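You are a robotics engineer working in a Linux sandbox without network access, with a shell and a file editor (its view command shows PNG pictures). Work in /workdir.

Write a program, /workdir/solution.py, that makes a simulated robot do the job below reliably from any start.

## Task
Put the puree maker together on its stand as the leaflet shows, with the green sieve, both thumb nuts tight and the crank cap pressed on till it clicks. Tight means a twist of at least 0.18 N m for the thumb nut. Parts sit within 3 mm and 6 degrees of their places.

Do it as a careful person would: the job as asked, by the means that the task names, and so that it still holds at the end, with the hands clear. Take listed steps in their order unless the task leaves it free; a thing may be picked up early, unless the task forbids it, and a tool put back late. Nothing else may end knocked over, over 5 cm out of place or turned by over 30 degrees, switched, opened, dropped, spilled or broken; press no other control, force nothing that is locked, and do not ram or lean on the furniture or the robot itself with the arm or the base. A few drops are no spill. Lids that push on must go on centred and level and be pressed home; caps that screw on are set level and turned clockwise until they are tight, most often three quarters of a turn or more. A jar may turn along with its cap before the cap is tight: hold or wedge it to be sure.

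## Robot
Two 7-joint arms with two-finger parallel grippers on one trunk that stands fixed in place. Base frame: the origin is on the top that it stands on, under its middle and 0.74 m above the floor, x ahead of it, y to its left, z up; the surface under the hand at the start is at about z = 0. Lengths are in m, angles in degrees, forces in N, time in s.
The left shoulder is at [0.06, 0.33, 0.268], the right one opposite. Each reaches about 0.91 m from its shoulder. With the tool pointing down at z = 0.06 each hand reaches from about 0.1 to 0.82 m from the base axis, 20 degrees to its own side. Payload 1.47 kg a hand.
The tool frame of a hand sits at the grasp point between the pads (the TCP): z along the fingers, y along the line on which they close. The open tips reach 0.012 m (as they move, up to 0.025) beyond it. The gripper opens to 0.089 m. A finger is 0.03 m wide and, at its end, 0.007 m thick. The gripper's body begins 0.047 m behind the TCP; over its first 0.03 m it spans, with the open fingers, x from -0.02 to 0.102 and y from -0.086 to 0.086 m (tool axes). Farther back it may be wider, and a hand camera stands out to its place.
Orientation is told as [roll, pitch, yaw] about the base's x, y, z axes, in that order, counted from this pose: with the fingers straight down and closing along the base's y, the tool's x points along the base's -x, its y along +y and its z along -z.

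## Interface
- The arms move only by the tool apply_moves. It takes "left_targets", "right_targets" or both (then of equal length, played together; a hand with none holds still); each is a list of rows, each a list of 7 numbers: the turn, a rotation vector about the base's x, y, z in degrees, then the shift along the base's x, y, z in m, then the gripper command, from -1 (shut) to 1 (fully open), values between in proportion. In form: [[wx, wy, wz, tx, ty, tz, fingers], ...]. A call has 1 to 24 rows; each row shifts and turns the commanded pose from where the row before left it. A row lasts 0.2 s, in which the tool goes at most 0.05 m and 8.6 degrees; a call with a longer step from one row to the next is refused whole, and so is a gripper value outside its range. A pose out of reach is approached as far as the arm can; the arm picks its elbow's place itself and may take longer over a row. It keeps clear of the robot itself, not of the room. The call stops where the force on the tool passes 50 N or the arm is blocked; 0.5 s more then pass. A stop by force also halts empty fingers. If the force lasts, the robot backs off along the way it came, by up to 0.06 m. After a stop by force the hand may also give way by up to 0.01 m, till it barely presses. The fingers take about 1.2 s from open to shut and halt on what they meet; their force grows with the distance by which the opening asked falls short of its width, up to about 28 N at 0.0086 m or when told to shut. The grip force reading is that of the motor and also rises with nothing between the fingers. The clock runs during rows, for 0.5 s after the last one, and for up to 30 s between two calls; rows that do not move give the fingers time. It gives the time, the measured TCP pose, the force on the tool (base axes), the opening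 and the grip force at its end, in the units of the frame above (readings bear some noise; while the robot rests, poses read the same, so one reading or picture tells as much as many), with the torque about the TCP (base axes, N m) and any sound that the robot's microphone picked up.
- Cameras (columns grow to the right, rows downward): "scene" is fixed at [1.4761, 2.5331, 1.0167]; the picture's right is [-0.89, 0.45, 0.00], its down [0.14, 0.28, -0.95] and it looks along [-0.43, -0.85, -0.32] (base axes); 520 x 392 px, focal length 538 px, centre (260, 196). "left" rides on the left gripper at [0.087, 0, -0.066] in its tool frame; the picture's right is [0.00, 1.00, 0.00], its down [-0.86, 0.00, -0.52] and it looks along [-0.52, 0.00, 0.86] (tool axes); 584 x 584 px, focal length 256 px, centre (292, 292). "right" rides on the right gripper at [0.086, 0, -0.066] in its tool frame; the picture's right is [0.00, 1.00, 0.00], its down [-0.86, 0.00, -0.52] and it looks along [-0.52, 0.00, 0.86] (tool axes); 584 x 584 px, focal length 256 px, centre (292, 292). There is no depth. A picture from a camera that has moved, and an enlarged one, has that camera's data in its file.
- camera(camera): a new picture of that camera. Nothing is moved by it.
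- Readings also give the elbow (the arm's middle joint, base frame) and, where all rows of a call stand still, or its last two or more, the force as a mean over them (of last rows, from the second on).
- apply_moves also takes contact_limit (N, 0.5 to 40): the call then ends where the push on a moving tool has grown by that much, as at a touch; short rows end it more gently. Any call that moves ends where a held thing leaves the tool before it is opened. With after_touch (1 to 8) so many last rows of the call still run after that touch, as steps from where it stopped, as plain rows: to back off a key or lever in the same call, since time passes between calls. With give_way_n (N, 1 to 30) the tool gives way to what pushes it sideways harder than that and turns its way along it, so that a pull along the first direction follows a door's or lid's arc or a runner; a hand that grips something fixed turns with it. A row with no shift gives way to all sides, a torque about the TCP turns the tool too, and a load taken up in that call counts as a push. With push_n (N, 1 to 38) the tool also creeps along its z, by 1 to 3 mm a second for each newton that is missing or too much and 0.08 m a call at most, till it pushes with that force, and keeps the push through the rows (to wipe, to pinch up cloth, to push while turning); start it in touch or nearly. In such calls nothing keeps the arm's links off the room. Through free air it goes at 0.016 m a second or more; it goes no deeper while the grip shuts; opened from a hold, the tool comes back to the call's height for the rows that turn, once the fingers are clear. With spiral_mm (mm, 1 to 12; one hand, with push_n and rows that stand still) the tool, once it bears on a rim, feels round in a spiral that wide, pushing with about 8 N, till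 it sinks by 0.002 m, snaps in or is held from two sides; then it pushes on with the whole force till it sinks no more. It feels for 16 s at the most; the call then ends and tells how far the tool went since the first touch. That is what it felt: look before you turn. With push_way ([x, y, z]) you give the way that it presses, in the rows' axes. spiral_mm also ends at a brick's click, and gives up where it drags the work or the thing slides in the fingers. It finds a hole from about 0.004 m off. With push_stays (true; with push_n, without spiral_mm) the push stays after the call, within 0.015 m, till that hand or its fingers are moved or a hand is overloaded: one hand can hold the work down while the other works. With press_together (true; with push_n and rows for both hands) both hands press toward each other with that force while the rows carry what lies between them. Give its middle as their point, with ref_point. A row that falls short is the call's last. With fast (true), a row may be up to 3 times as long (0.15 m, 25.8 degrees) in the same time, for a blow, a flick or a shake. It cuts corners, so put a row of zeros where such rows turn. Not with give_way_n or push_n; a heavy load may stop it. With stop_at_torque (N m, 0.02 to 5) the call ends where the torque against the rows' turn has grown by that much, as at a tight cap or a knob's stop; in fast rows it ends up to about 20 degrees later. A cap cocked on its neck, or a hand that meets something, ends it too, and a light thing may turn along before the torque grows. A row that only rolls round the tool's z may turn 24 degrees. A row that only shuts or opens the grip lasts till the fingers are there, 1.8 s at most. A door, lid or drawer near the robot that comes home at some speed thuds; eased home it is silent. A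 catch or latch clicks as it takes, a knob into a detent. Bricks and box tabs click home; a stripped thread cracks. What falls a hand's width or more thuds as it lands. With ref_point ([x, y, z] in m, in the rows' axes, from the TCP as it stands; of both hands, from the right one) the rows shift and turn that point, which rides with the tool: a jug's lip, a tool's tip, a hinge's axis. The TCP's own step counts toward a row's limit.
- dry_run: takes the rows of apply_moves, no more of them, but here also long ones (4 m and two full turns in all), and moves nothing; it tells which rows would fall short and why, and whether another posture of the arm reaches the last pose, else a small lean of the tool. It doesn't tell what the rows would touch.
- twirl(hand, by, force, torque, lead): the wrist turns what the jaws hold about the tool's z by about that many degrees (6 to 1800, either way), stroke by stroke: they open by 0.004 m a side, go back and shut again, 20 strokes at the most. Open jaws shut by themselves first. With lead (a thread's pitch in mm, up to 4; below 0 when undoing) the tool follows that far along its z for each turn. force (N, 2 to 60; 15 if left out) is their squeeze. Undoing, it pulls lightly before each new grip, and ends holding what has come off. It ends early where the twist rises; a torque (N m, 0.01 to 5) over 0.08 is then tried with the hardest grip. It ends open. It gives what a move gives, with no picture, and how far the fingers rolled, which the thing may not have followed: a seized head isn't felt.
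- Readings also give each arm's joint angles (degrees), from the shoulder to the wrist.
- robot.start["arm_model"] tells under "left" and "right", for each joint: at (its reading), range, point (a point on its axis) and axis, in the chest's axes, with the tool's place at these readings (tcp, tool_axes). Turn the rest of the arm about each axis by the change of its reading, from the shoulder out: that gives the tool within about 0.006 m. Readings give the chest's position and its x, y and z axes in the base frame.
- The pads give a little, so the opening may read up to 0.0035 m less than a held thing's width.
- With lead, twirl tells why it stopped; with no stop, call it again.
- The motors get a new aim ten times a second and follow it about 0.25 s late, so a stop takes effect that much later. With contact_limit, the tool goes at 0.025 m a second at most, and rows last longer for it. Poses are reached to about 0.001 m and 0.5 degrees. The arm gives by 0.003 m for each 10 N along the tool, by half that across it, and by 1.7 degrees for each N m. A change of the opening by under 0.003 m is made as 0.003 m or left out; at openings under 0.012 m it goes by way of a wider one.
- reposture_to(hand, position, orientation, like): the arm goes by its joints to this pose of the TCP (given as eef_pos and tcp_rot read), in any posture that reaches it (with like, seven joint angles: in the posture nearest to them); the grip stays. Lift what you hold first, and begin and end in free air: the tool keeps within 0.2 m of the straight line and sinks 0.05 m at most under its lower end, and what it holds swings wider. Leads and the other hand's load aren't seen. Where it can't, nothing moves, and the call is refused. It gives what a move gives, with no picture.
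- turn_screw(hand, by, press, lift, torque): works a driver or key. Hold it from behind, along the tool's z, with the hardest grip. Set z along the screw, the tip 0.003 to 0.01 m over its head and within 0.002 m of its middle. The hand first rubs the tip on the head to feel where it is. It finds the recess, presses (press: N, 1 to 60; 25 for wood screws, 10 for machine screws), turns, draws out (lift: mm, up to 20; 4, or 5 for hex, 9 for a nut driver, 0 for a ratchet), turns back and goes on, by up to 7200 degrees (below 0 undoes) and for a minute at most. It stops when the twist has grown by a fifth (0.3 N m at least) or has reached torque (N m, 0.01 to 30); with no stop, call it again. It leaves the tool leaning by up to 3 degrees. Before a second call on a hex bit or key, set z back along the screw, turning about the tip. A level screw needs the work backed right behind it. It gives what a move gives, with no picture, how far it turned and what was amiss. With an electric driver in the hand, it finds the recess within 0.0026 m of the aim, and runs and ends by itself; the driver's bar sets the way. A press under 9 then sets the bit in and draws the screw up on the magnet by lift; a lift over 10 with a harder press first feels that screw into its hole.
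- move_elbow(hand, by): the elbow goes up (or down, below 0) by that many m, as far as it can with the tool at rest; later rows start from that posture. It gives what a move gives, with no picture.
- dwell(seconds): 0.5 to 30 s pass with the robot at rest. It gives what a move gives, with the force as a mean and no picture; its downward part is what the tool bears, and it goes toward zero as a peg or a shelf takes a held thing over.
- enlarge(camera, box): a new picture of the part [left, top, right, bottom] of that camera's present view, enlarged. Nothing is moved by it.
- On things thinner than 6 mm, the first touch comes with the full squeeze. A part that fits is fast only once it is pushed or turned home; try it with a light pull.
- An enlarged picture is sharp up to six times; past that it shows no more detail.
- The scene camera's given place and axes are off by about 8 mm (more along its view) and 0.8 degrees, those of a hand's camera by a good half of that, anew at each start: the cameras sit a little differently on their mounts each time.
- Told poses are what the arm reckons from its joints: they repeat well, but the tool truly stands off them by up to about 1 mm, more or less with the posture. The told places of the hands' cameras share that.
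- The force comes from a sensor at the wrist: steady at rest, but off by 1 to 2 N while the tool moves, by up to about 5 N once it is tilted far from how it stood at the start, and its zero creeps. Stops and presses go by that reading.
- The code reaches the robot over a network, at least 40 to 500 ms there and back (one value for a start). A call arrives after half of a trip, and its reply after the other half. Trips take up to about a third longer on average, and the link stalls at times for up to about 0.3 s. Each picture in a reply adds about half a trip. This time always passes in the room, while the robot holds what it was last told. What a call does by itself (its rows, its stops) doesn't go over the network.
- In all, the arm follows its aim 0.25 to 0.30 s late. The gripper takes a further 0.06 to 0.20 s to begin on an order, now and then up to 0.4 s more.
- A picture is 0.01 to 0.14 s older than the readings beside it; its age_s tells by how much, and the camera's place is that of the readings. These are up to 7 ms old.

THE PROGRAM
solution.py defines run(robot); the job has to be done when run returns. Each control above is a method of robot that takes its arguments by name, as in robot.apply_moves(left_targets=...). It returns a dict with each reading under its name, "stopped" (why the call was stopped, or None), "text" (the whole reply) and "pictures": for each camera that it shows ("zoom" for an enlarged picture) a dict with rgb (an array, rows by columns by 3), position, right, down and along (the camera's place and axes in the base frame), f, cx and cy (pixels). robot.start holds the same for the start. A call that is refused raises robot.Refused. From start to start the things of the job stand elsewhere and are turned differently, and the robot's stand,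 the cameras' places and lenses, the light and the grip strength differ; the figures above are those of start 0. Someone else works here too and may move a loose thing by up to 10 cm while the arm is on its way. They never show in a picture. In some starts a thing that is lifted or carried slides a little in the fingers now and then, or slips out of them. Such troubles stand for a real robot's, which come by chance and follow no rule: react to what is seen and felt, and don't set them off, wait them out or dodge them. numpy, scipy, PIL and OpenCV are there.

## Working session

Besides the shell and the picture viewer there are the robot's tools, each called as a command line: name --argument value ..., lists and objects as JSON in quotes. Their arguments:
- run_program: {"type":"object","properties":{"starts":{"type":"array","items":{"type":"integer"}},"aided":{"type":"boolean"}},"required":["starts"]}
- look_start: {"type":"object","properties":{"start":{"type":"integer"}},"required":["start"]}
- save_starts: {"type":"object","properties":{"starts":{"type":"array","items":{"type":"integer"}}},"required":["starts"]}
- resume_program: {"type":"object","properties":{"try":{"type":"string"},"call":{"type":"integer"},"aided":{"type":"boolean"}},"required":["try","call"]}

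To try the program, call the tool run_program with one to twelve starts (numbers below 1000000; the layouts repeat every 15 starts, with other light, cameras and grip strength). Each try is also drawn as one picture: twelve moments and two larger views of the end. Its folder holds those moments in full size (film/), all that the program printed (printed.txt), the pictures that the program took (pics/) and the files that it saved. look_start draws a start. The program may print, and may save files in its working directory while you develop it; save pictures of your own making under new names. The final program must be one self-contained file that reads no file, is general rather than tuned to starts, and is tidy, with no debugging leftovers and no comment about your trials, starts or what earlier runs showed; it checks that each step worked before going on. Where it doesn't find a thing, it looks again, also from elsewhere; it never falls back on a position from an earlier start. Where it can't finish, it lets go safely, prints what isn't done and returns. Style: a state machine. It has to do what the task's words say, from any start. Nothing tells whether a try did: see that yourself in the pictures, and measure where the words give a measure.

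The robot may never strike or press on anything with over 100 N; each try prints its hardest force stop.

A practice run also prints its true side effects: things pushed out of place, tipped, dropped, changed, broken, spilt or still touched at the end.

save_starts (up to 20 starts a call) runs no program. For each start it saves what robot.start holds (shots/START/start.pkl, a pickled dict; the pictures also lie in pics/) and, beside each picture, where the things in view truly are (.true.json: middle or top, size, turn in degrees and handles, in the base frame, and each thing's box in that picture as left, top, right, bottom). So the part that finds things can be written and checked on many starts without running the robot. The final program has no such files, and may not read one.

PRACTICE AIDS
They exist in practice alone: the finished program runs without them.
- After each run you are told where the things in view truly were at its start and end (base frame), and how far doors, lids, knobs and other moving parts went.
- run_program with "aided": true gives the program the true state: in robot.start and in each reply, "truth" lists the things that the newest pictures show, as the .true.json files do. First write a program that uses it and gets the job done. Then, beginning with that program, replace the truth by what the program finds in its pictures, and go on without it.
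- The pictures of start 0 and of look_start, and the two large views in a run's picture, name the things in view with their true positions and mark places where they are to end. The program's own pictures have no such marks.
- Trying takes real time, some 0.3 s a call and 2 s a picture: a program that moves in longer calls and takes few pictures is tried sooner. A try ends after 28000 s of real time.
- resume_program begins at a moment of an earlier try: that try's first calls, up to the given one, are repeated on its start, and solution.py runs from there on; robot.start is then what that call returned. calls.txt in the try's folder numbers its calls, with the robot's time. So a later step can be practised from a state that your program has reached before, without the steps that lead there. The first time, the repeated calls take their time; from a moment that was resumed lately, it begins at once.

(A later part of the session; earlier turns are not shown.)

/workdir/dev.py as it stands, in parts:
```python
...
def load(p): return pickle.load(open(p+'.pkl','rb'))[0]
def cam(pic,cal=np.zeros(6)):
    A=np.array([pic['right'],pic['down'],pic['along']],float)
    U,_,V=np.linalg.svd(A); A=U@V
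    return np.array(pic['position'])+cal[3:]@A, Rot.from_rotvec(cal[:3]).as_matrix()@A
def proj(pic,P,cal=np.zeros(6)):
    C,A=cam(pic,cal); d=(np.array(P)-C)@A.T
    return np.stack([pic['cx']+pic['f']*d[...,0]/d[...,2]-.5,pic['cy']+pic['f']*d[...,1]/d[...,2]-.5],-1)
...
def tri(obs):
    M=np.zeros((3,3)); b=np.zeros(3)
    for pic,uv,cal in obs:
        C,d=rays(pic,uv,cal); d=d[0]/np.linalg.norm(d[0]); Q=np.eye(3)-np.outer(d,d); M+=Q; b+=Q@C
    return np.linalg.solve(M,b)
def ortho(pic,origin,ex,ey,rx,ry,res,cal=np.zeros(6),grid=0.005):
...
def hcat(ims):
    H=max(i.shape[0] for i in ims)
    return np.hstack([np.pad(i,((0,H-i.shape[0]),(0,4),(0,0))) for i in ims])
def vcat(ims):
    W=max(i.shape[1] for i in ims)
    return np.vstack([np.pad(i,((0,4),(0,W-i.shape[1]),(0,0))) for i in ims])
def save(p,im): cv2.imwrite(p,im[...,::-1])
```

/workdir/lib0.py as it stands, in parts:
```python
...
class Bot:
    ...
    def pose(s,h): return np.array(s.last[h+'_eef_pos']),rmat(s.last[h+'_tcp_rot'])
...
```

```bash
cd /workdir; cat >> dev.py <<'E'
def chans(pic):
    if 'ch' not in pic:
        im=cv2.GaussianBlur(pic['rgb'].astype(np.float32),(0,0),0.8); R,G,B=im[...,0],im[...,1],im[...,2]
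        pic['ch']=dict(green=G-R,R=R,B=B,G=G,L=(R+G+B)/3,red=R-G*1.0,yel=(R+G)/2-B,cool=B-R)
    return pic['ch']
def circ(r,n=48,c=(0,0)):
    a=(np.arange(n)+.5)*2*np.pi/n; N=np.c_[np.cos(a),np.sin(a)]; return np.array(c)+r*N,N
def edge(xy,N,z,ch,sign,C=None,zlo=None,xylo=None,only=None):
    """sign>0: channel is higher on the inner (-N) side"""
    z=np.full(len(xy),z,float); xy=xy.copy()
    facing=((C[:2]-xy)*N).sum(1)>0 if C is not None else None
    if zlo is not None:
        z[facing]=zlo
        if xylo is not None: xy[facing]=xylo[facing]
    ok=np.ones(len(xy),bool)
    if only=='far': ok=~facing
    if only=='near': ok=facing
    return np.c_[xy,z],np.c_[N,np.zeros(len(N))],ch,sign,ok
def world(P,pose):
    c,s=np.cos(pose[2]),np.sin(pose[2]); return P@np.array([[c,s,0],[-s,c,0],[0,0,1]])+[pose[0],pose[1],0]
def local(P,pose):
    c,s=np.cos(pose[2]),np.sin(pose[2]); return (P-[pose[0],pose[1],0])@np.array([[c,-s,0],[s,c,0],[0,0,1]])
def search(pic,cal,P,N,ch,sign,ok,pose,L):
    W=world(P,pose); T=np.c_[-N[:,1],N[:,0],0*N[:,0]]
    uv=proj(pic,W,cal); t=proj(pic,world(P+T*1e-4,pose),cal)-uv; o=proj(pic,world(P+N*1e-4,pose),cal)-uv
    t/=np.linalg.norm(t,axis=1)[:,None]; n=np.c_[t[:,1],-t[:,0]]; n*=np.sign((n*o).sum(1))[:,None]
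    s=np.arange(-L,L+.1,.5)
    g=0
    for k in(-1.5,0,1.5):
        q=uv[:,None]+n[:,None]*s[None,:,None]+k*t[:,None]
        g=g+map_coordinates(chans(pic)[ch],[q[...,1],q[...,0]],order=1,mode='nearest')/3
    d=-sign*(np.roll(g,-2,1)-np.roll(g,2,1)); d[:,:2]=0; d[:,-2:]=0
    i=np.argmax(d*np.exp(-.5*(s/L)**2),1).clip(3,len(s)-4); r=np.arange(len(i))
    a,b,c=d[r,i-1],d[r,i],d[r,i+1]; off=s[i]+.5*np.clip((a-c)/(2*(a-2*b+c)-1e-9),-1,1)
    good=ok&(b>5)&(uv.min(1)>L)&(uv.max(1)<584-L)
    return uv+n*off[:,None],n,good
def fit(views,model,p0,free,Ls=(12,8,5,3,3),prior={},verbose=True):
    """views: (pic,calname); p0: dict name->array/float"""
    p={k:np.array(v,float) for k,v in p0.items()}
    def unpack(x):
        q=dict(p); i=0
        for k in free: n=p[k].size; q[k]=x[i:i+n].reshape(p[k].shape); i+=n
        return q
    for L in Ls:
        M=[]
        for pic,cn in views:
            Cl=local(cam(pic,p[cn])[0],p['pose'])
            M.append((Cl,[search(pic,p[cn],*e,p['pose'],L) for e in model(p,Cl)]))
        def res(x,split=False):
            q=unpack(x); out=[]
            for (pic,cn),(Cl,ms) in zip(views,M):
                out.append(np.concatenate([((proj(pic,world(e[0],q['pose']),q[cn])-m)*n).sum(1)[g] for e,(m,n,g) in zip(model(q,Cl),ms)]))
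            if split: return out
            return np.concatenate(out+[np.atleast_1d((q[k]-np.array(p0[k]))/s) for k,s in prior.items()])
        r=least_squares(res,np.concatenate([p[k].ravel() for k in free]),loss='cauchy',f_scale=max(.5,L/5),x_scale='jac',max_nfev=30)
        p=unpack(r.x)
    if verbose:
        print('med res px',[round(float(np.median(np.abs(o))),2) for o in res(r.x,True)])
        print({k:np.round(p[k],5).tolist() for k in free})
    return p
def overlay(pic,cal,model,p):
    im=pic['rgb'].copy(); Cl=local(cam(pic,cal)[0],p['pose'])
    for e in model(p,Cl):
        for u,v in proj(pic,world(e[0],p['pose']),cal)[e[4]]: cv2.circle(im,(int(round(u)),int(round(v))),1,(255,0,255),-1)
    return im
def stand(p,C):
    E=[]
    a,b=p['a'],p['b']; t=np.linspace(-1,1,14)
    xy=np.r_[np.c_[t*.08,t*0+b],np.c_[t*.08,t*0-b],np.c_[t*0+a,t*.03],np.c_[t*0-a,t*.03]]
    N=np.repeat([[0,1.],[0,-1],[1,0],[-1,0]],14,0)
    E.append(edge(xy,N,p['zp']-.001,'green',1,C,only='far'))
    E.append(edge(*circ(p['ro']),p['zr'],'R',1,C,zlo=p['zp'],only='far'))
    xy,N=circ(p['ri']); E.append(edge(xy,-N,p['zr'],'R',1,C,only='far'))
    for sx in(-1,1):
        for sy in(-1,1): E.append(edge(*circ(p['rs'],10,(sx*p['sx'],sy*p['sy'])),p['zs'],'green',-1,C,zlo=p['zp']))
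        E.append(edge(*circ(p['rsh'],14,(sx*p['px'],0)),p['zsh'],'L',1,C,only='near'))
    return E
E
cat > g1.py <<'E'
from dev import *
V=[(load('runs/003_start13/'+n),'R') for n in('stand_top','stand_s')]+[(load('runs/004_start13/'+n),'R') for n in('st0','st1','st2','st3','st4','st5')]+[(load('runs/004_start13/'+n),'L') for n in('lst0','lst1')]
p0=dict(pose=[.228,.106,np.radians(90)],R=np.zeros(6),L=np.zeros(6),a=.115,b=.065,zp=.012,ro=.0425,ri=.0375,zr=.019,rs=.004,sx=.085,sy=.042,zs=.0135,rsh=.007,px=.085,zsh=.111)
pr=dict(R=np.r_[[.008]*3,[.004]*3],L=np.r_[[.008]*3,[.004]*3])
p=fit(V,lambda p,C:stand(p,C)[:1],p0,['pose','R','L'],Ls=(30,20,12),prior=pr)
p=fit(V,stand,p,['pose','R','L'],Ls=(8,6,),prior=pr)
p=fit(V,stand,p,list(p0),Ls=(6,4,4,3),prior=pr)
pickle.dump(p,open('tmp/p13.pkl','wb'))
save('tmp/a.png',vcat([hcat([overlay(v,p[c],stand,p) for v,c in V[i:i+3]]) for i in(1,6)]))
E
time python3 g1.py
```

```text
med res px [0.23, 0.19, 0.13, 0.33, 0.37, 0.12, 0.21, 0.38, 0.29, 0.24]
{'pose': [0.2298, 0.10503, 1.57433], 'R': [-0.00267, 0.00084, 0.01014, 0.00218, 0.00137, 0.00069], 'L': [-0.00443, -0.00515, -0.00458, 0.00124, 0.00351, -0.0075]}
med res px [0.52, 0.87, 0.44, 0.57, 0.46, 0.64, 0.46, 1.34, 0.51, 0.76]
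{'pose': [0.2298, 0.10501, 1.57448], 'R': [-0.00193, -0.00054, 0.00953, 0.00166, 0.00118, 0.00055], 'L': [7e-05, -0.00485, -0.00322, 0.00149, 0.00183, -0.00779]}
med res px [0.2, 0.3, 0.2, 0.52, 0.25, 0.2, 0.2, 0.32, 0.24, 0.27]
{'pose': [0.22983, 0.105, 1.57428], 'R': [-0.00043, -0.00016, 0.00952, 0.00179, 0.00075, 0.00033], 'L': [0.00226, -0.00434, -0.0032, 0.00169, 0.00098, -0.00785], 'a': 0.1148, 'b': 0.0648, 'zp': 0.01282, 'ro': 0.0422, 'ri': 0.03804, 'zr': 0.01838, 'rs': 0.0042, 'sx': 0.08506, 'sy': 0.042, 'zs': 0.01423, 'rsh': 0.00736, 'px': 0.08491, 'zsh': 0.11249}
real	0m13.490s
user	0m16.379s
sys	0m0.260s
```

View /workdir/tmp/a.png

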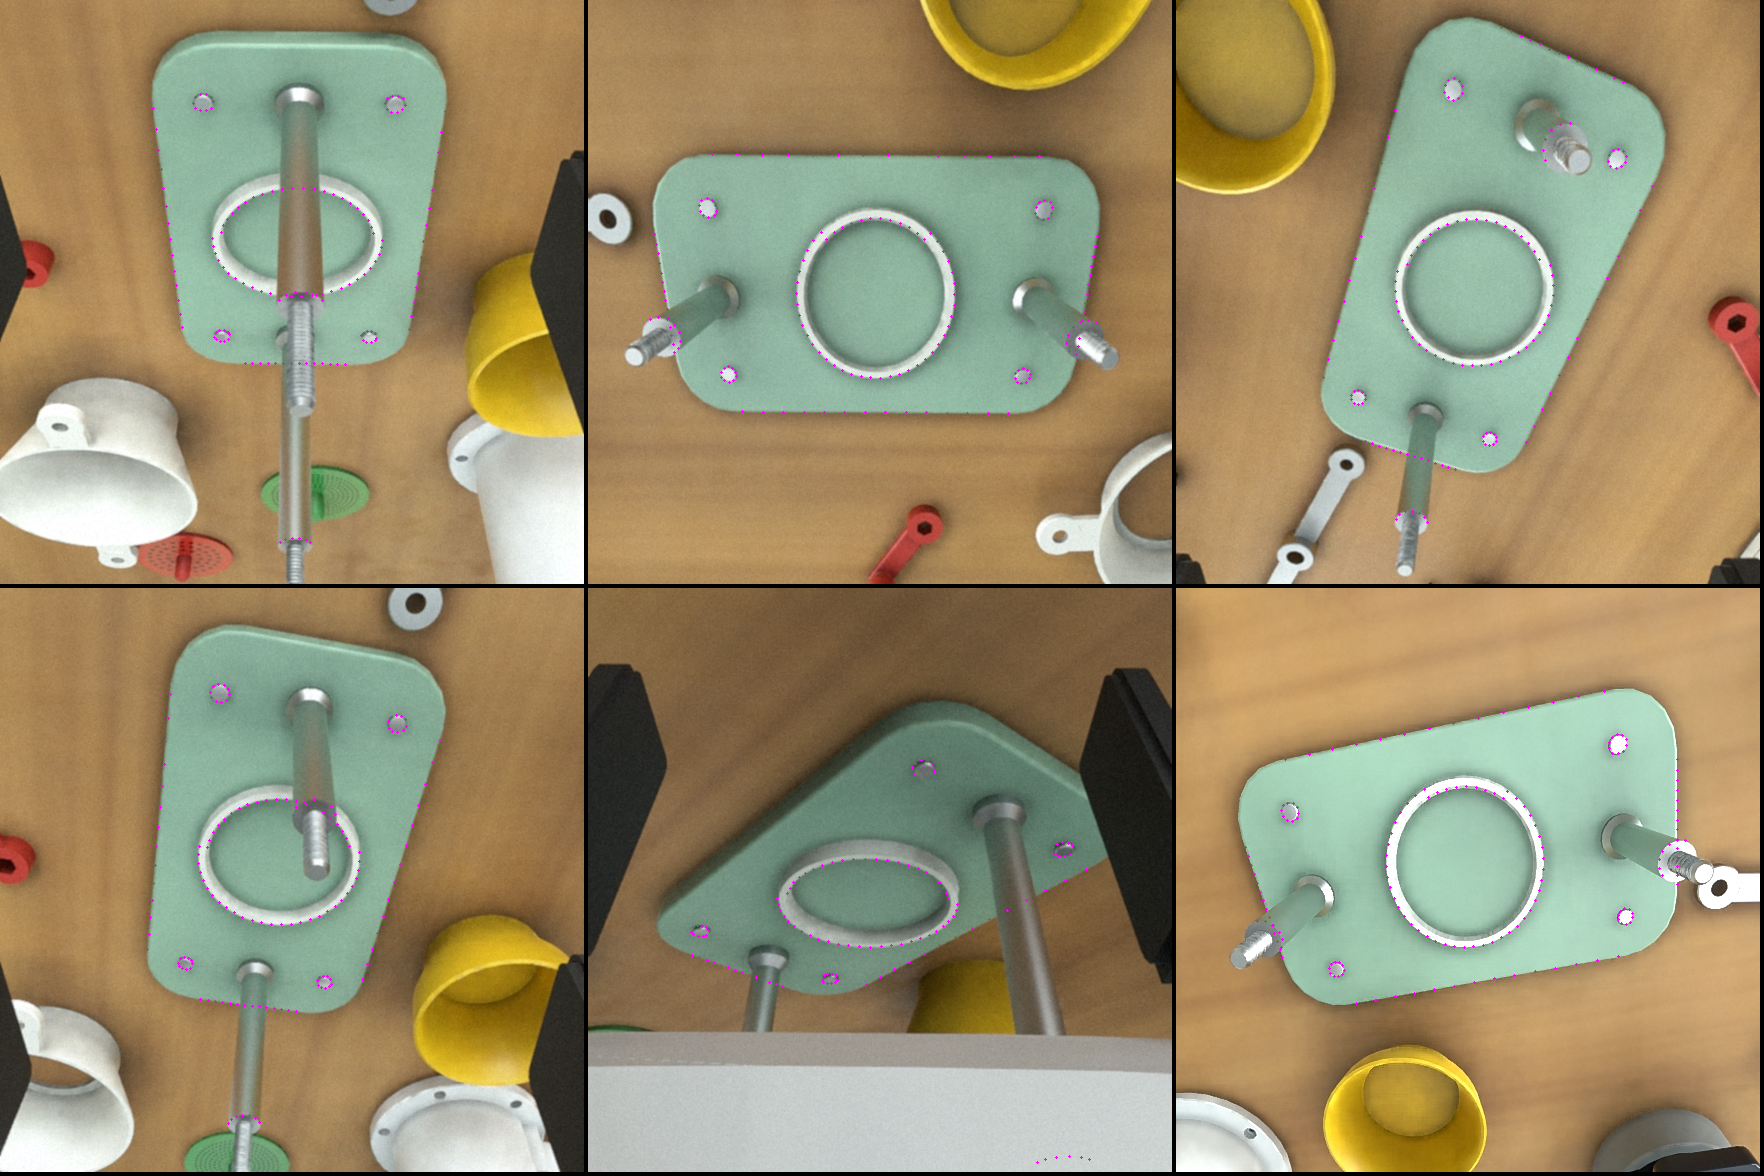

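```bash
cd /workdir; cat > g2.py <<'E'
from dev import *
exec(open('g1.py').read().split('p0=')[0])
p=pickle.load(open('tmp/p13.pkl','rb')); p['zp']=.012
pr=dict(R=np.r_[[.008]*3,[.004]*3],L=np.r_[[.008]*3,[.004]*3])
p=fit(V,stand,p,[k for k in p if k!='zp'],Ls=(4,3),prior=pr)
pickle.dump(p,open('tmp/p13.pkl','wb'))
E
python3 g2.py; cat > g3.py <<'E'
from dev import *
p=pickle.load(open('tmp/p13.pkl','rb')); cR,cL=p['R'],p['L']
a=lambda n:load('runs/003_start13/'+n); b=lambda n:load('runs/004_start13/'+n)
X,Y,Z=np.eye(3)
def side(pic,cal,xy,rx,rz,res,grid=.005):
    C,_=cam(pic,cal); d=np.r_[np.array(xy)-C[:2],0]; d/=np.linalg.norm(d)
    return ortho(pic,[*xy,0],np.cross(d,Z),Z,(-rx,rx),rz,res,cal,grid)
def top(pic,cal,xy,z,r,res,grid=.005,yaw=0,ry=None):
    c,s=np.cos(np.radians(yaw)),np.sin(np.radians(yaw)); ry=ry or r
    return ortho(pic,[*xy,z],[c,s,0],[-s,c,0],(-r,r),(-ry,ry),res,cal,grid)
if __name__=='__main__':
    print('paddle tip',tri([(a('paddle_top'),(843-584,879-584),cR),(a('paddle_s'),(1428-1168,1060-584),cR)]))
    print('nut',tri([(a('nut_top'),(874-584,1450-1168),cR),(a('nut_s'),(283,1503-1168),cR)]))
    print('cap',tri([(a('cap_top'),(1445-1168,300),cR),(a('cap_s'),(1431-1168,1546-1168),cR)]))
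    print('crank hub',tri([(a('crank_top'),(220,713-584),cR),(b('crank_s2'),((816-480)*584/480,(717-480)*584/480),cR)]))
    print('bar hub',tri([(a('bar_top2'),(857-584,294),cR),(b('bar_s2'),(234*584/480,(795-480)*584/480),cR)]))
    print('bar end',tri([(a('bar_top'),(503,296),cR),(b('bar_s2'),(82*584/480,(809-480)*584/480),cR)]))
    print('sieve pin',tri([(a('sieve_top'),(1443-1168,898-584),cL),(a('sieve_s'),(280,1483-1168),cL),(b('sieve_s2'),(228*584/480,(1214-960)*584/480),cL)]))
    print('hop ear',tri([(a('hop_top'),(520,869-584),cL),(b('hop_s2'),((1582-1440)*584/480,(691-480)*584/480),cL)]))
    print('stud',tri([(b('st0'),(634-588,355),cR),(a('post_s'),(1474-1168,575),cR),(a('stand_top'),(79,268),cR)]))
E
python3 g3.py
```

```text
med res px [0.19, 0.3, 0.2, 0.52, 0.25, 0.2, 0.2, 0.32, 0.24, 0.29]
{'pose': [0.22984, 0.105, 1.57426], 'R': [-0.00042, -0.00015, 0.00952, 0.0018, 0.00033, 0.00104], 'L': [0.00237, -0.00426, -0.00316, 0.00172, 0.00052, -0.00715], 'a': 0.1148, 'b': 0.0648, 'ro': 0.0422, 'ri': 0.03804, 'zr': 0.01757, 'rs': 0.0042, 'sx': 0.08506, 'sy': 0.042, 'zs': 0.01341, 'rsh': 0.00737, 'px': 0.08491, 'zsh': 0.11167}
paddle tip [ 0.3131 -0.1423  0.0877]
nut [ 0.4608 -0.1388  0.0171]
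cap [ 0.3951 -0.3033  0.0187]
crank hub [0.374  0.1377 0.0118]
bar hub [ 0.1797 -0.1188  0.0155]
bar end [ 0.1939 -0.0345  0.007 ]
sieve pin [0.2133 0.4044 0.0179]
hop ear [0.3482 0.386  0.0496]
stud [0.2302 0.02   0.1428]
```

```bash
cd /workdir; cat > g4.py <<'E'
from g3 import *
r1=hcat([side(a('post_s'),cR,(.2302,.02),.015,(.105,.15),.0001),side(a('paddle_s'),cR,(.3131,-.1423),.018,(0,.095),.00015),side(b('pad_s2'),cR,(.3131,-.1423),.045,(-.01,.06),.00015),top(a('paddle_top'),cR,(.3131,-.1423),.008,.045,.00015)])
r2=hcat([top(a('paddle_top'),cR,(.3131,-.1423),.072,.008,.00005,.001),top(a('nut_top'),cR,(.4608,-.1388),.017,.016,.00008,.001),top(a('crank_top'),cR,(.396,.124),.012,.042,.0001,yaw=-33,ry=.016),side(a('cap_s'),cR,(.3951,-.3033),.015,(-.01,.03),.0001)])
r3=hcat([top(a('bar_top'),cR,(.1797,-.1188),.007,.1,.00015,yaw=80.4,ry=.018),top(a('bar_top2'),cR,(.1797,-.1188),.0155,.015,.0001,.001),side(b('sieve_s2'),cL,(.2133,.4044),.012,(-.005,.025),.0001)])
save('tmp/a.png',vcat([r1,r2,r3]))
E
python3 g4.py
```

```text
(no output)
```

View /workdir/tmp/a.png

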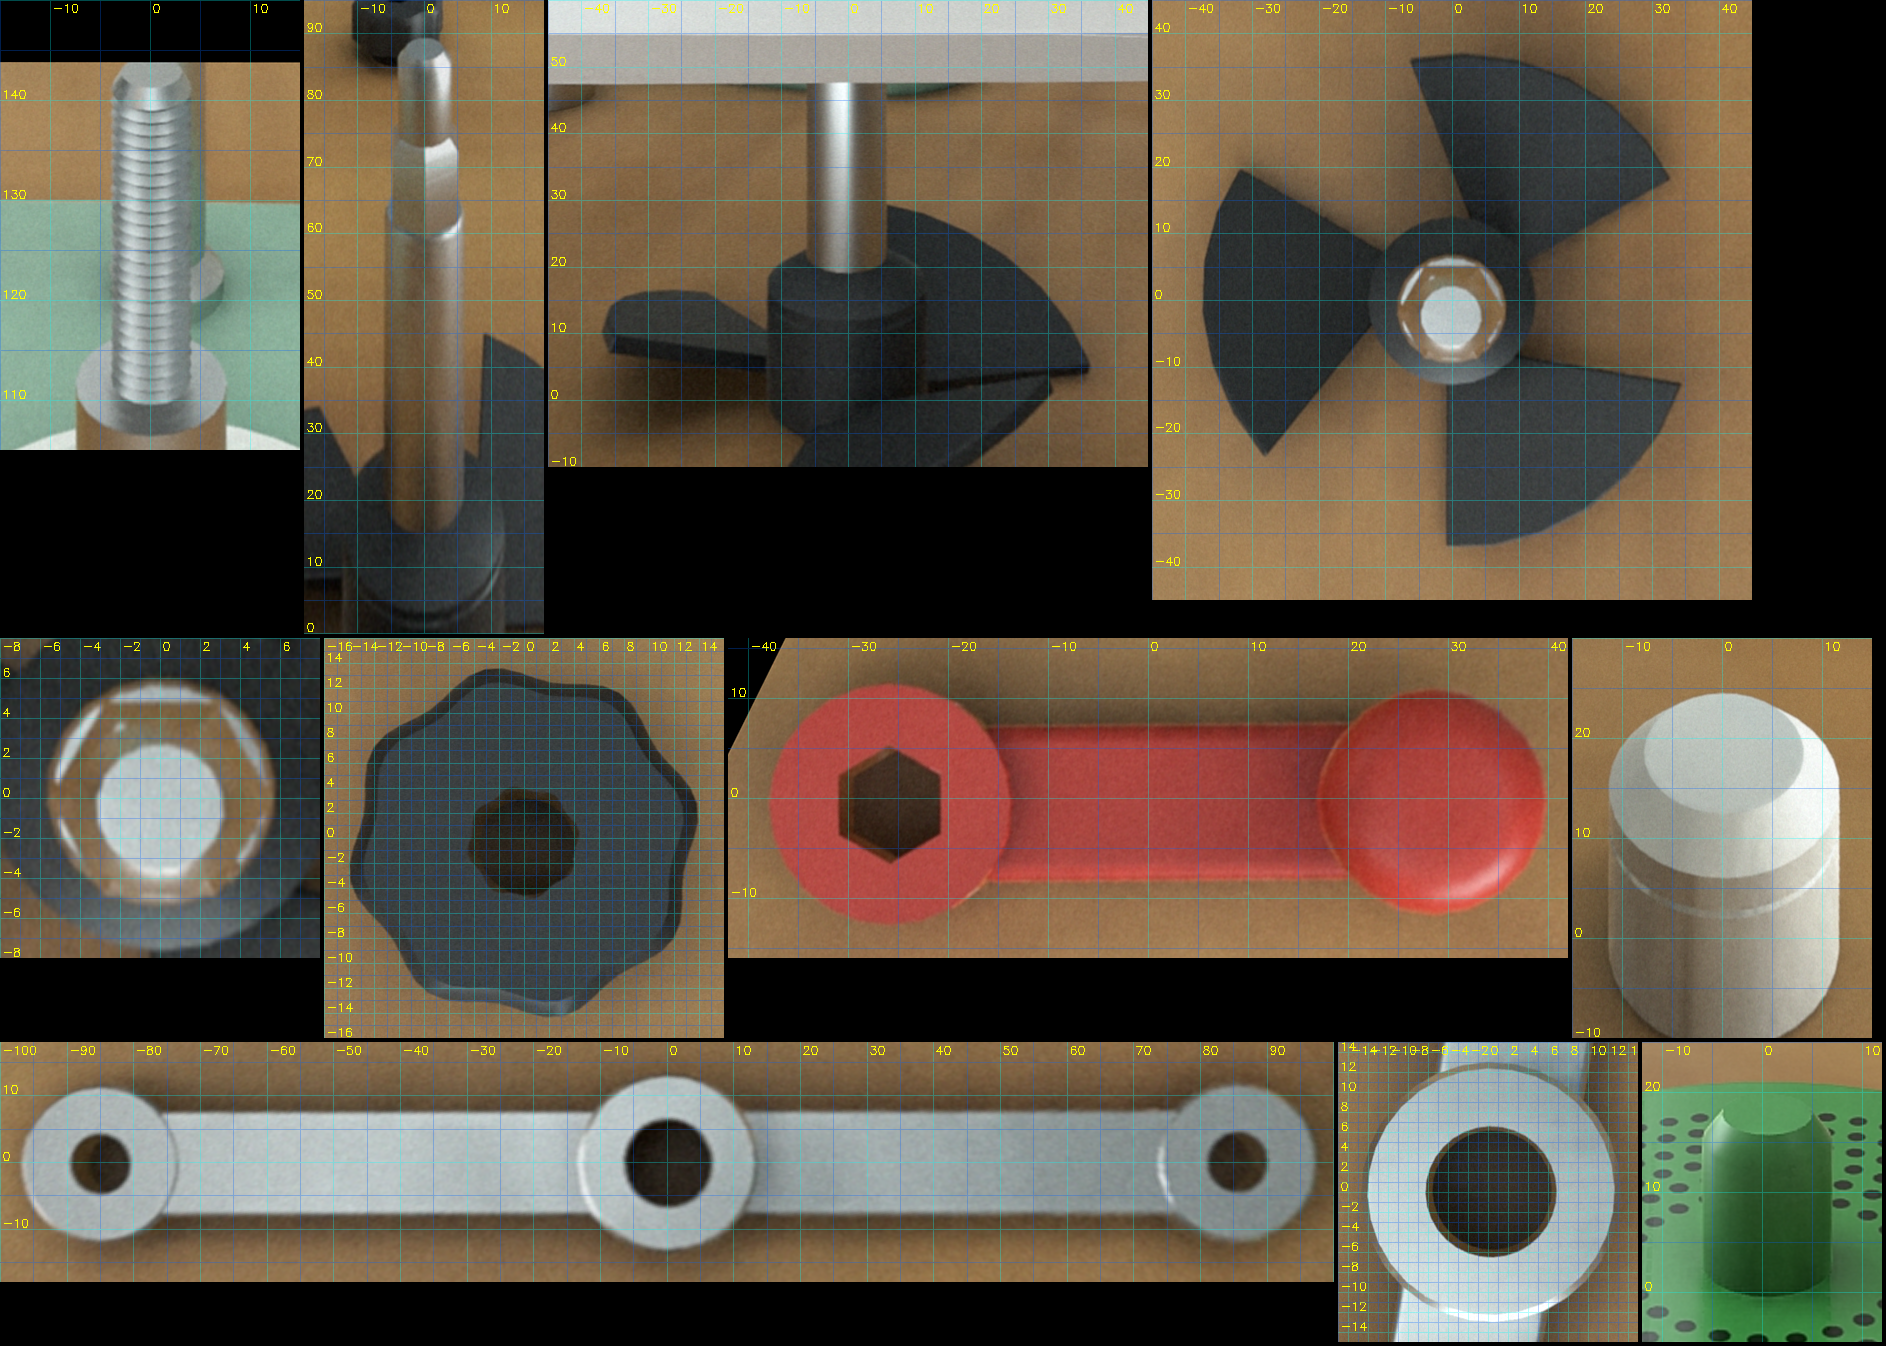

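```bash
cd /workdir; cat > g4.py <<'E'
from g3 import *
r1=hcat([top(a('hop_top'),cL,(.353,.301),.05,.1,.0002,yaw=-87,ry=.068),top(b('bowl_top'),cL,(.093,.167),.052,.055,.00017)])
r2=hcat([side(b('st3'),cR,(.093,.167),.06,(-.04,.11),.00025),side(a('stand_s'),cR,(.353,.301),.075,(-.03,.09),.00025),side(b('hop_s2'),cL,(.353,.301),.075,(-.025,.06),.00025)])
r3=hcat([side(b('bowl_s'),cR,(.093,.167),.06,(-.02,.05),.00025),side(b('crank_s2'),cR,(.4175,.1095),.055,(-.015,.05),.00015),top(a('hop_top'),cL,(.353,.301),.003,.05,.0002,yaw=-87,ry=.05)])
save('tmp/a.png',vcat([r1,r2,r3]))
E
python3 g4.py
```

```text
(no output)
```

View /workdir/tmp/a.png

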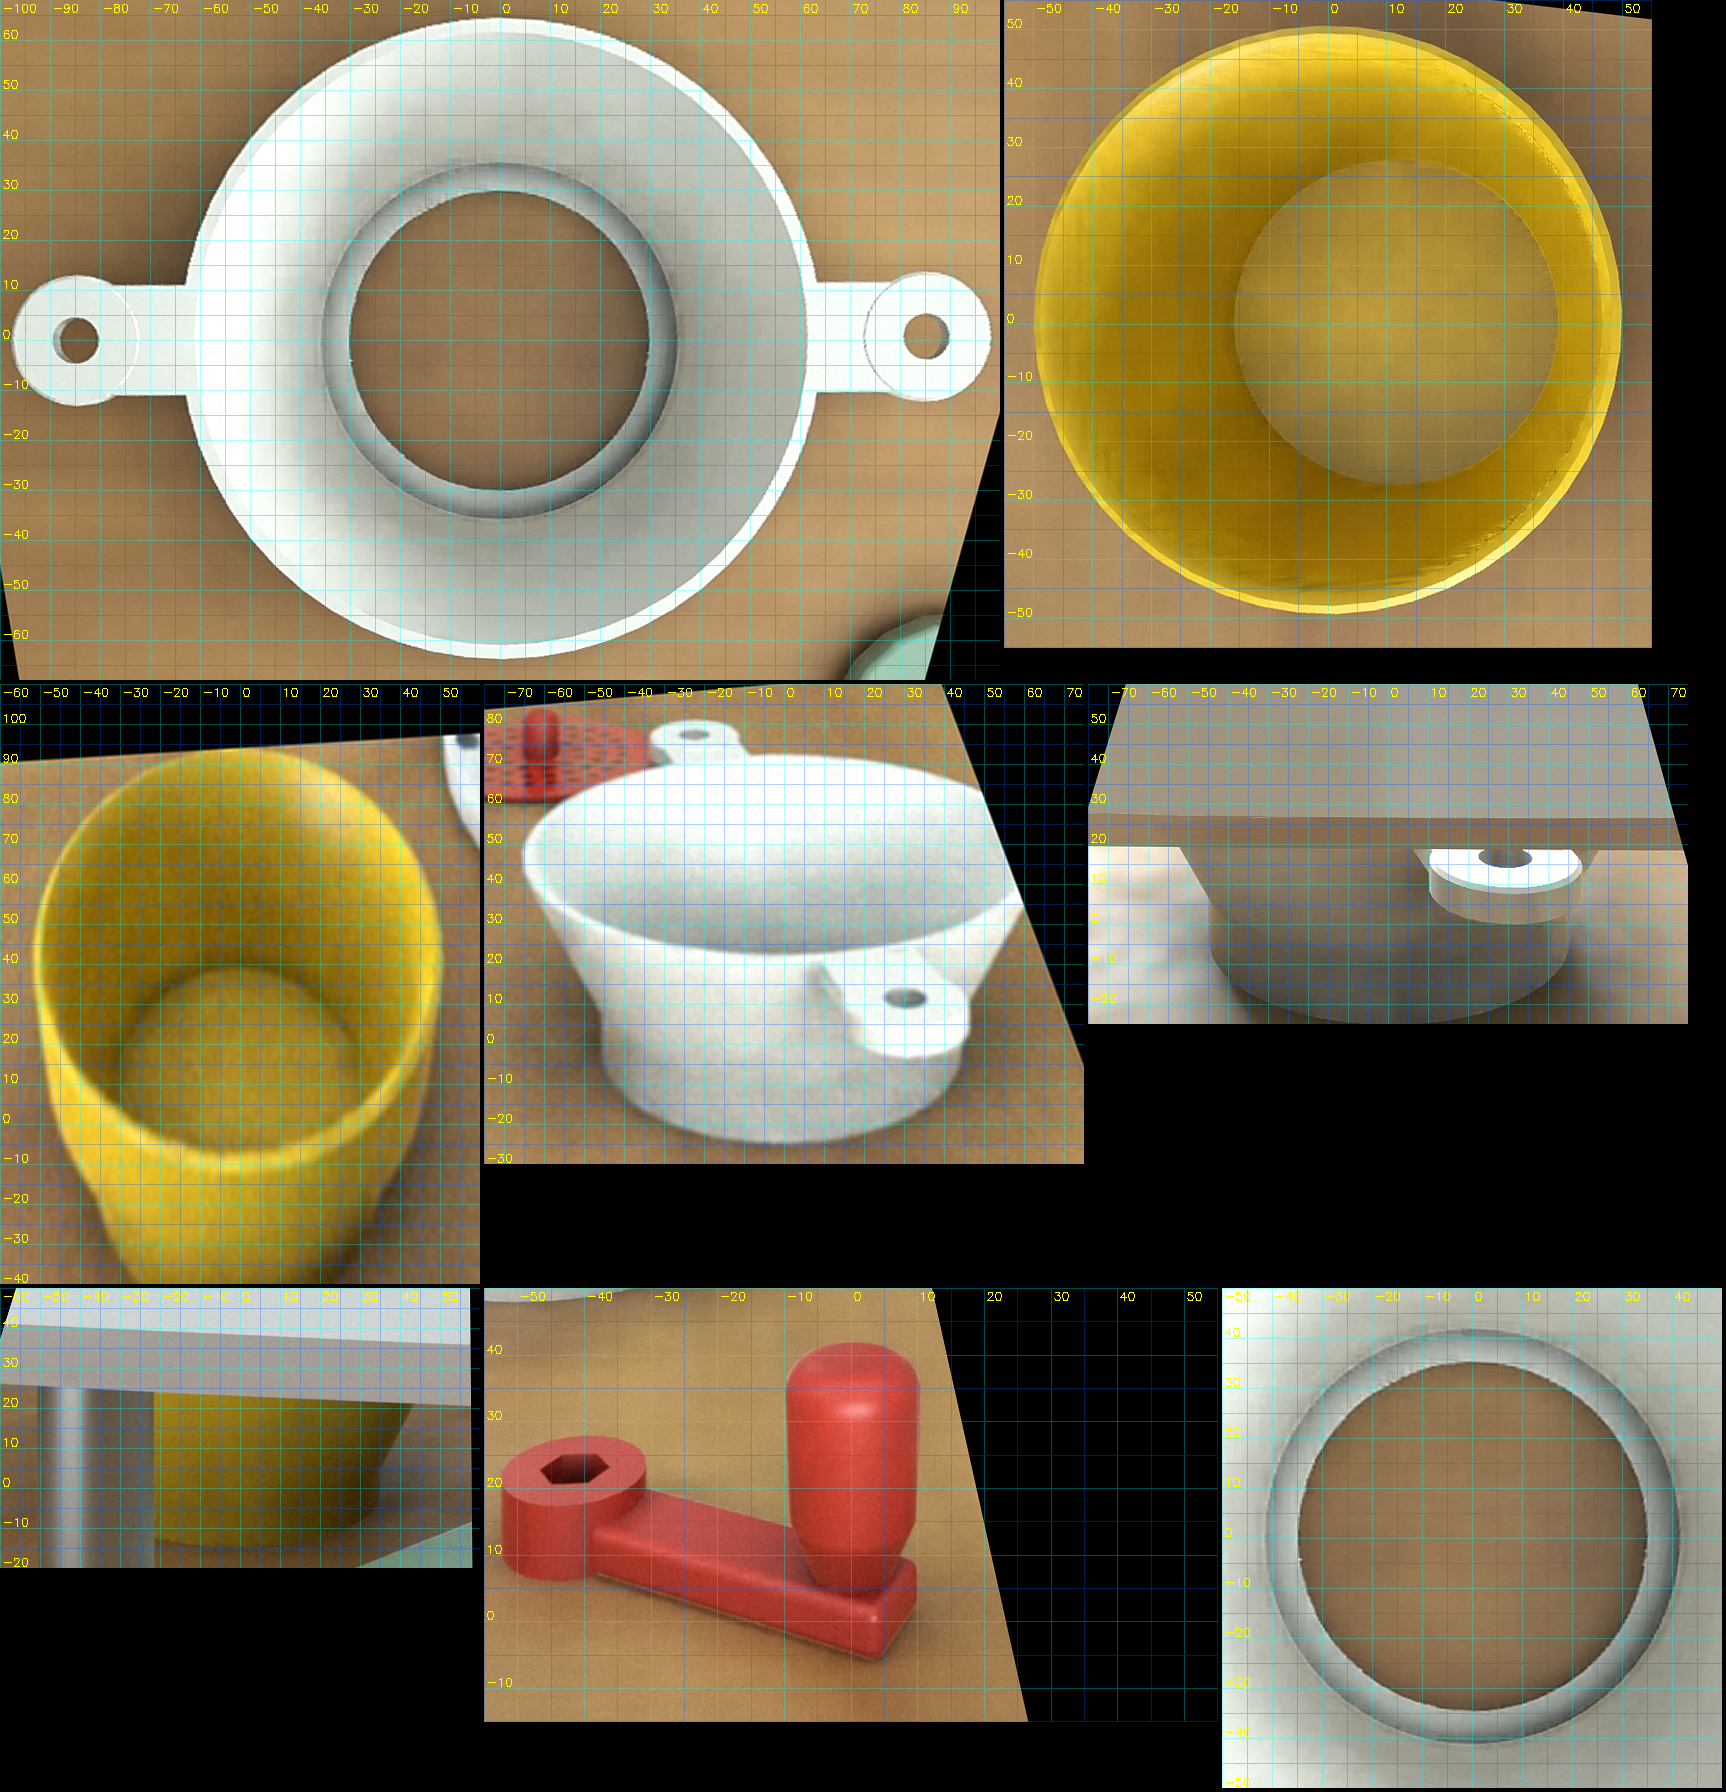

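```bash
cd /workdir
cat > kin.py <<'E'
from dev import *
import json,re
st=pickle.load(open('shots/13/start.pkl','rb'))
def rotm(a,t):
    K=np.array([[0,-a[2],a[1]],[a[2],0,-a[0]],[-a[1],a[0],0]]); return np.eye(3)+np.sin(t)*K+(1-np.cos(t))*K@K
def zero(m):
    P=np.array(m['point']); A=np.array(m['axis']); A/=np.linalg.norm(A,axis=1)[:,None]; t=np.array(m['tcp']); T=np.array(m['tool_axes']).T
    for i in range(7):
        R=rotm(A[i],-np.radians(m['at'][i]))
        P[i+1:]=(P[i+1:]-P[i])@R.T+P[i]; A[i+1:]=A[i+1:]@R.T; t=R@(t-P[i])+P[i]; T=R@T
    return P,A,t,T
if __name__=='__main__':
    for h in('left','right'):
        for x in zero(st['arm_model'][h]): print(x)
    for s in range(15):
        S=pickle.load(open(f'shots/{s}/start.pkl','rb')); best=None
        for h in('left','right'):
            pic=S['pictures'][h]; im=ortho(pic,[0,0,.012],[1,0,0],[0,1,0],(0,.6),(-.5,.5),.002,grid=0).astype(float)
            R,G,B=im[...,0],im[...,1],im[...,2]; m=((G>R*1.12)&(B>R*.98)&(B>G*.72)).astype(np.uint8)
            n,lab,stt,_=cv2.connectedComponentsWithStats(m); k=1+np.argmax(stt[1:,4]) if n>1 else None
            if k and(best is None or stt[k,4]>best[0]):
                (u,v),(w,hh),ang=cv2.minAreaRect(np.argwhere(lab==k)[:,::-1].astype(np.float32)); best=(stt[k,4],round(u*.002,3),round(.5-v*.002,3),round(w*.002,3),round(hh*.002,3),round(-ang if w>hh else 90-ang))
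        print(s,best,S['chest position'])
E
python3 kin.py
```

```text
[[ 0.06    0.33    0.    ]
 [ 0.06    0.33    0.    ]
 [ 0.06    0.33    0.2931]
 [ 0.1126  0.3301  0.293 ]
 [ 0.0351  0.33    0.6355]
 [ 0.0351  0.33    0.6355]
 [-0.041   0.33    0.7324]]
[[ 0.  0. -1.]
 [-0.  1.  0.]
 [-0.  0. -1.]
 [-0.  1. -0.]
 [-0. -0. -1.]
 [ 0.  1.  0.]
 [-0.  0. -1.]]
[-0.041   0.33    0.8822]
[[-1.     -0.0001  0.    ]
 [ 0.0001 -1.     -0.    ]
 [ 0.     -0.      1.    ]]
[[ 0.06   -0.33    0.    ]
 [ 0.06   -0.33    0.    ]
 [ 0.06   -0.33    0.2931]
 [ 0.1125 -0.33    0.293 ]
 [ 0.035  -0.33    0.6356]
 [ 0.035  -0.33    0.6356]
 [-0.041  -0.33    0.7325]]
[[ 0.      0.      1.    ]
 [ 0.0001  1.      0.    ]
 [ 0.      0.      1.    ]
 [ 0.      1.     -0.0001]
 [-0.      0.0001  1.    ]
 [-0.      1.     -0.0001]
 [-0.0001  0.0001  1.    ]]
[-0.0411 -0.3299  0.8823]
[[-1.      0.0001 -0.0001]
 [-0.0001 -1.      0.0001]
 [-0.0001  0.0002  1.    ]]
0 (np.int32(5718), 0.311, 0.21, 0.13, 0.262, 45) [-0.0001, 0.0001, 0.2681]
1 (np.int32(5451), 0.291, -0.182, 0.24, 0.129, -45) [0.0, -0.0, 0.268]
2 (np.int32(5368), 0.321, 0.201, 0.126, 0.252, 45) [-0.0001, 0.0, 0.268]
3 (np.int32(5759), 0.223, 0.222, 0.272, 0.13, -90) [-0.0001, 0.0001, 0.2681]
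4 (np.int32(5038), 0.306, -0.186, 0.23, 0.129, -44) [-0.0, 0.0, 0.2679]
5 (np.int32(5244), 0.308, 0.199, 0.129, 0.232, 45) [0.0, -0.0001, 0.2681]
6 (np.int32(5061), 0.311, -0.193, 0.241, 0.126, -44) [0.0, 0.0, 0.2681]
7 (np.int32(5456), 0.31, -0.193, 0.252, 0.129, -45) [0.0001, 0.0001, 0.2679]
8 (np.int32(3343), 0.551, -0.348, 0.176, 0.094, -90) [-0.0001, -0.0001, 0.2682]
9 (np.int32(5673), 0.312, 0.201, 0.131, 0.253, 44) [0.0, -0.0, 0.2679]
10 (np.int32(4361), 0.311, 0.197, 0.124, 0.223, 45) [-0.0, 0.0001, 0.2681]
11 (np.int32(5283), 0.315, 0.193, 0.127, 0.246, 45) [0.0001, 0.0001, 0.2681]
12 (np.int32(4828), 0.309, -0.191, 0.246, 0.127, -45) [0.0001, 0.0001, 0.2682]
13 (np.int32(5520), 0.231, 0.127, 0.274, 0.126, -90) [-0.0, 0.0, 0.2678]
14 (np.int32(5086), 0.307, 0.196, 0.128, 0.23, 46) [0.0001, 0.0, 0.2681]
```

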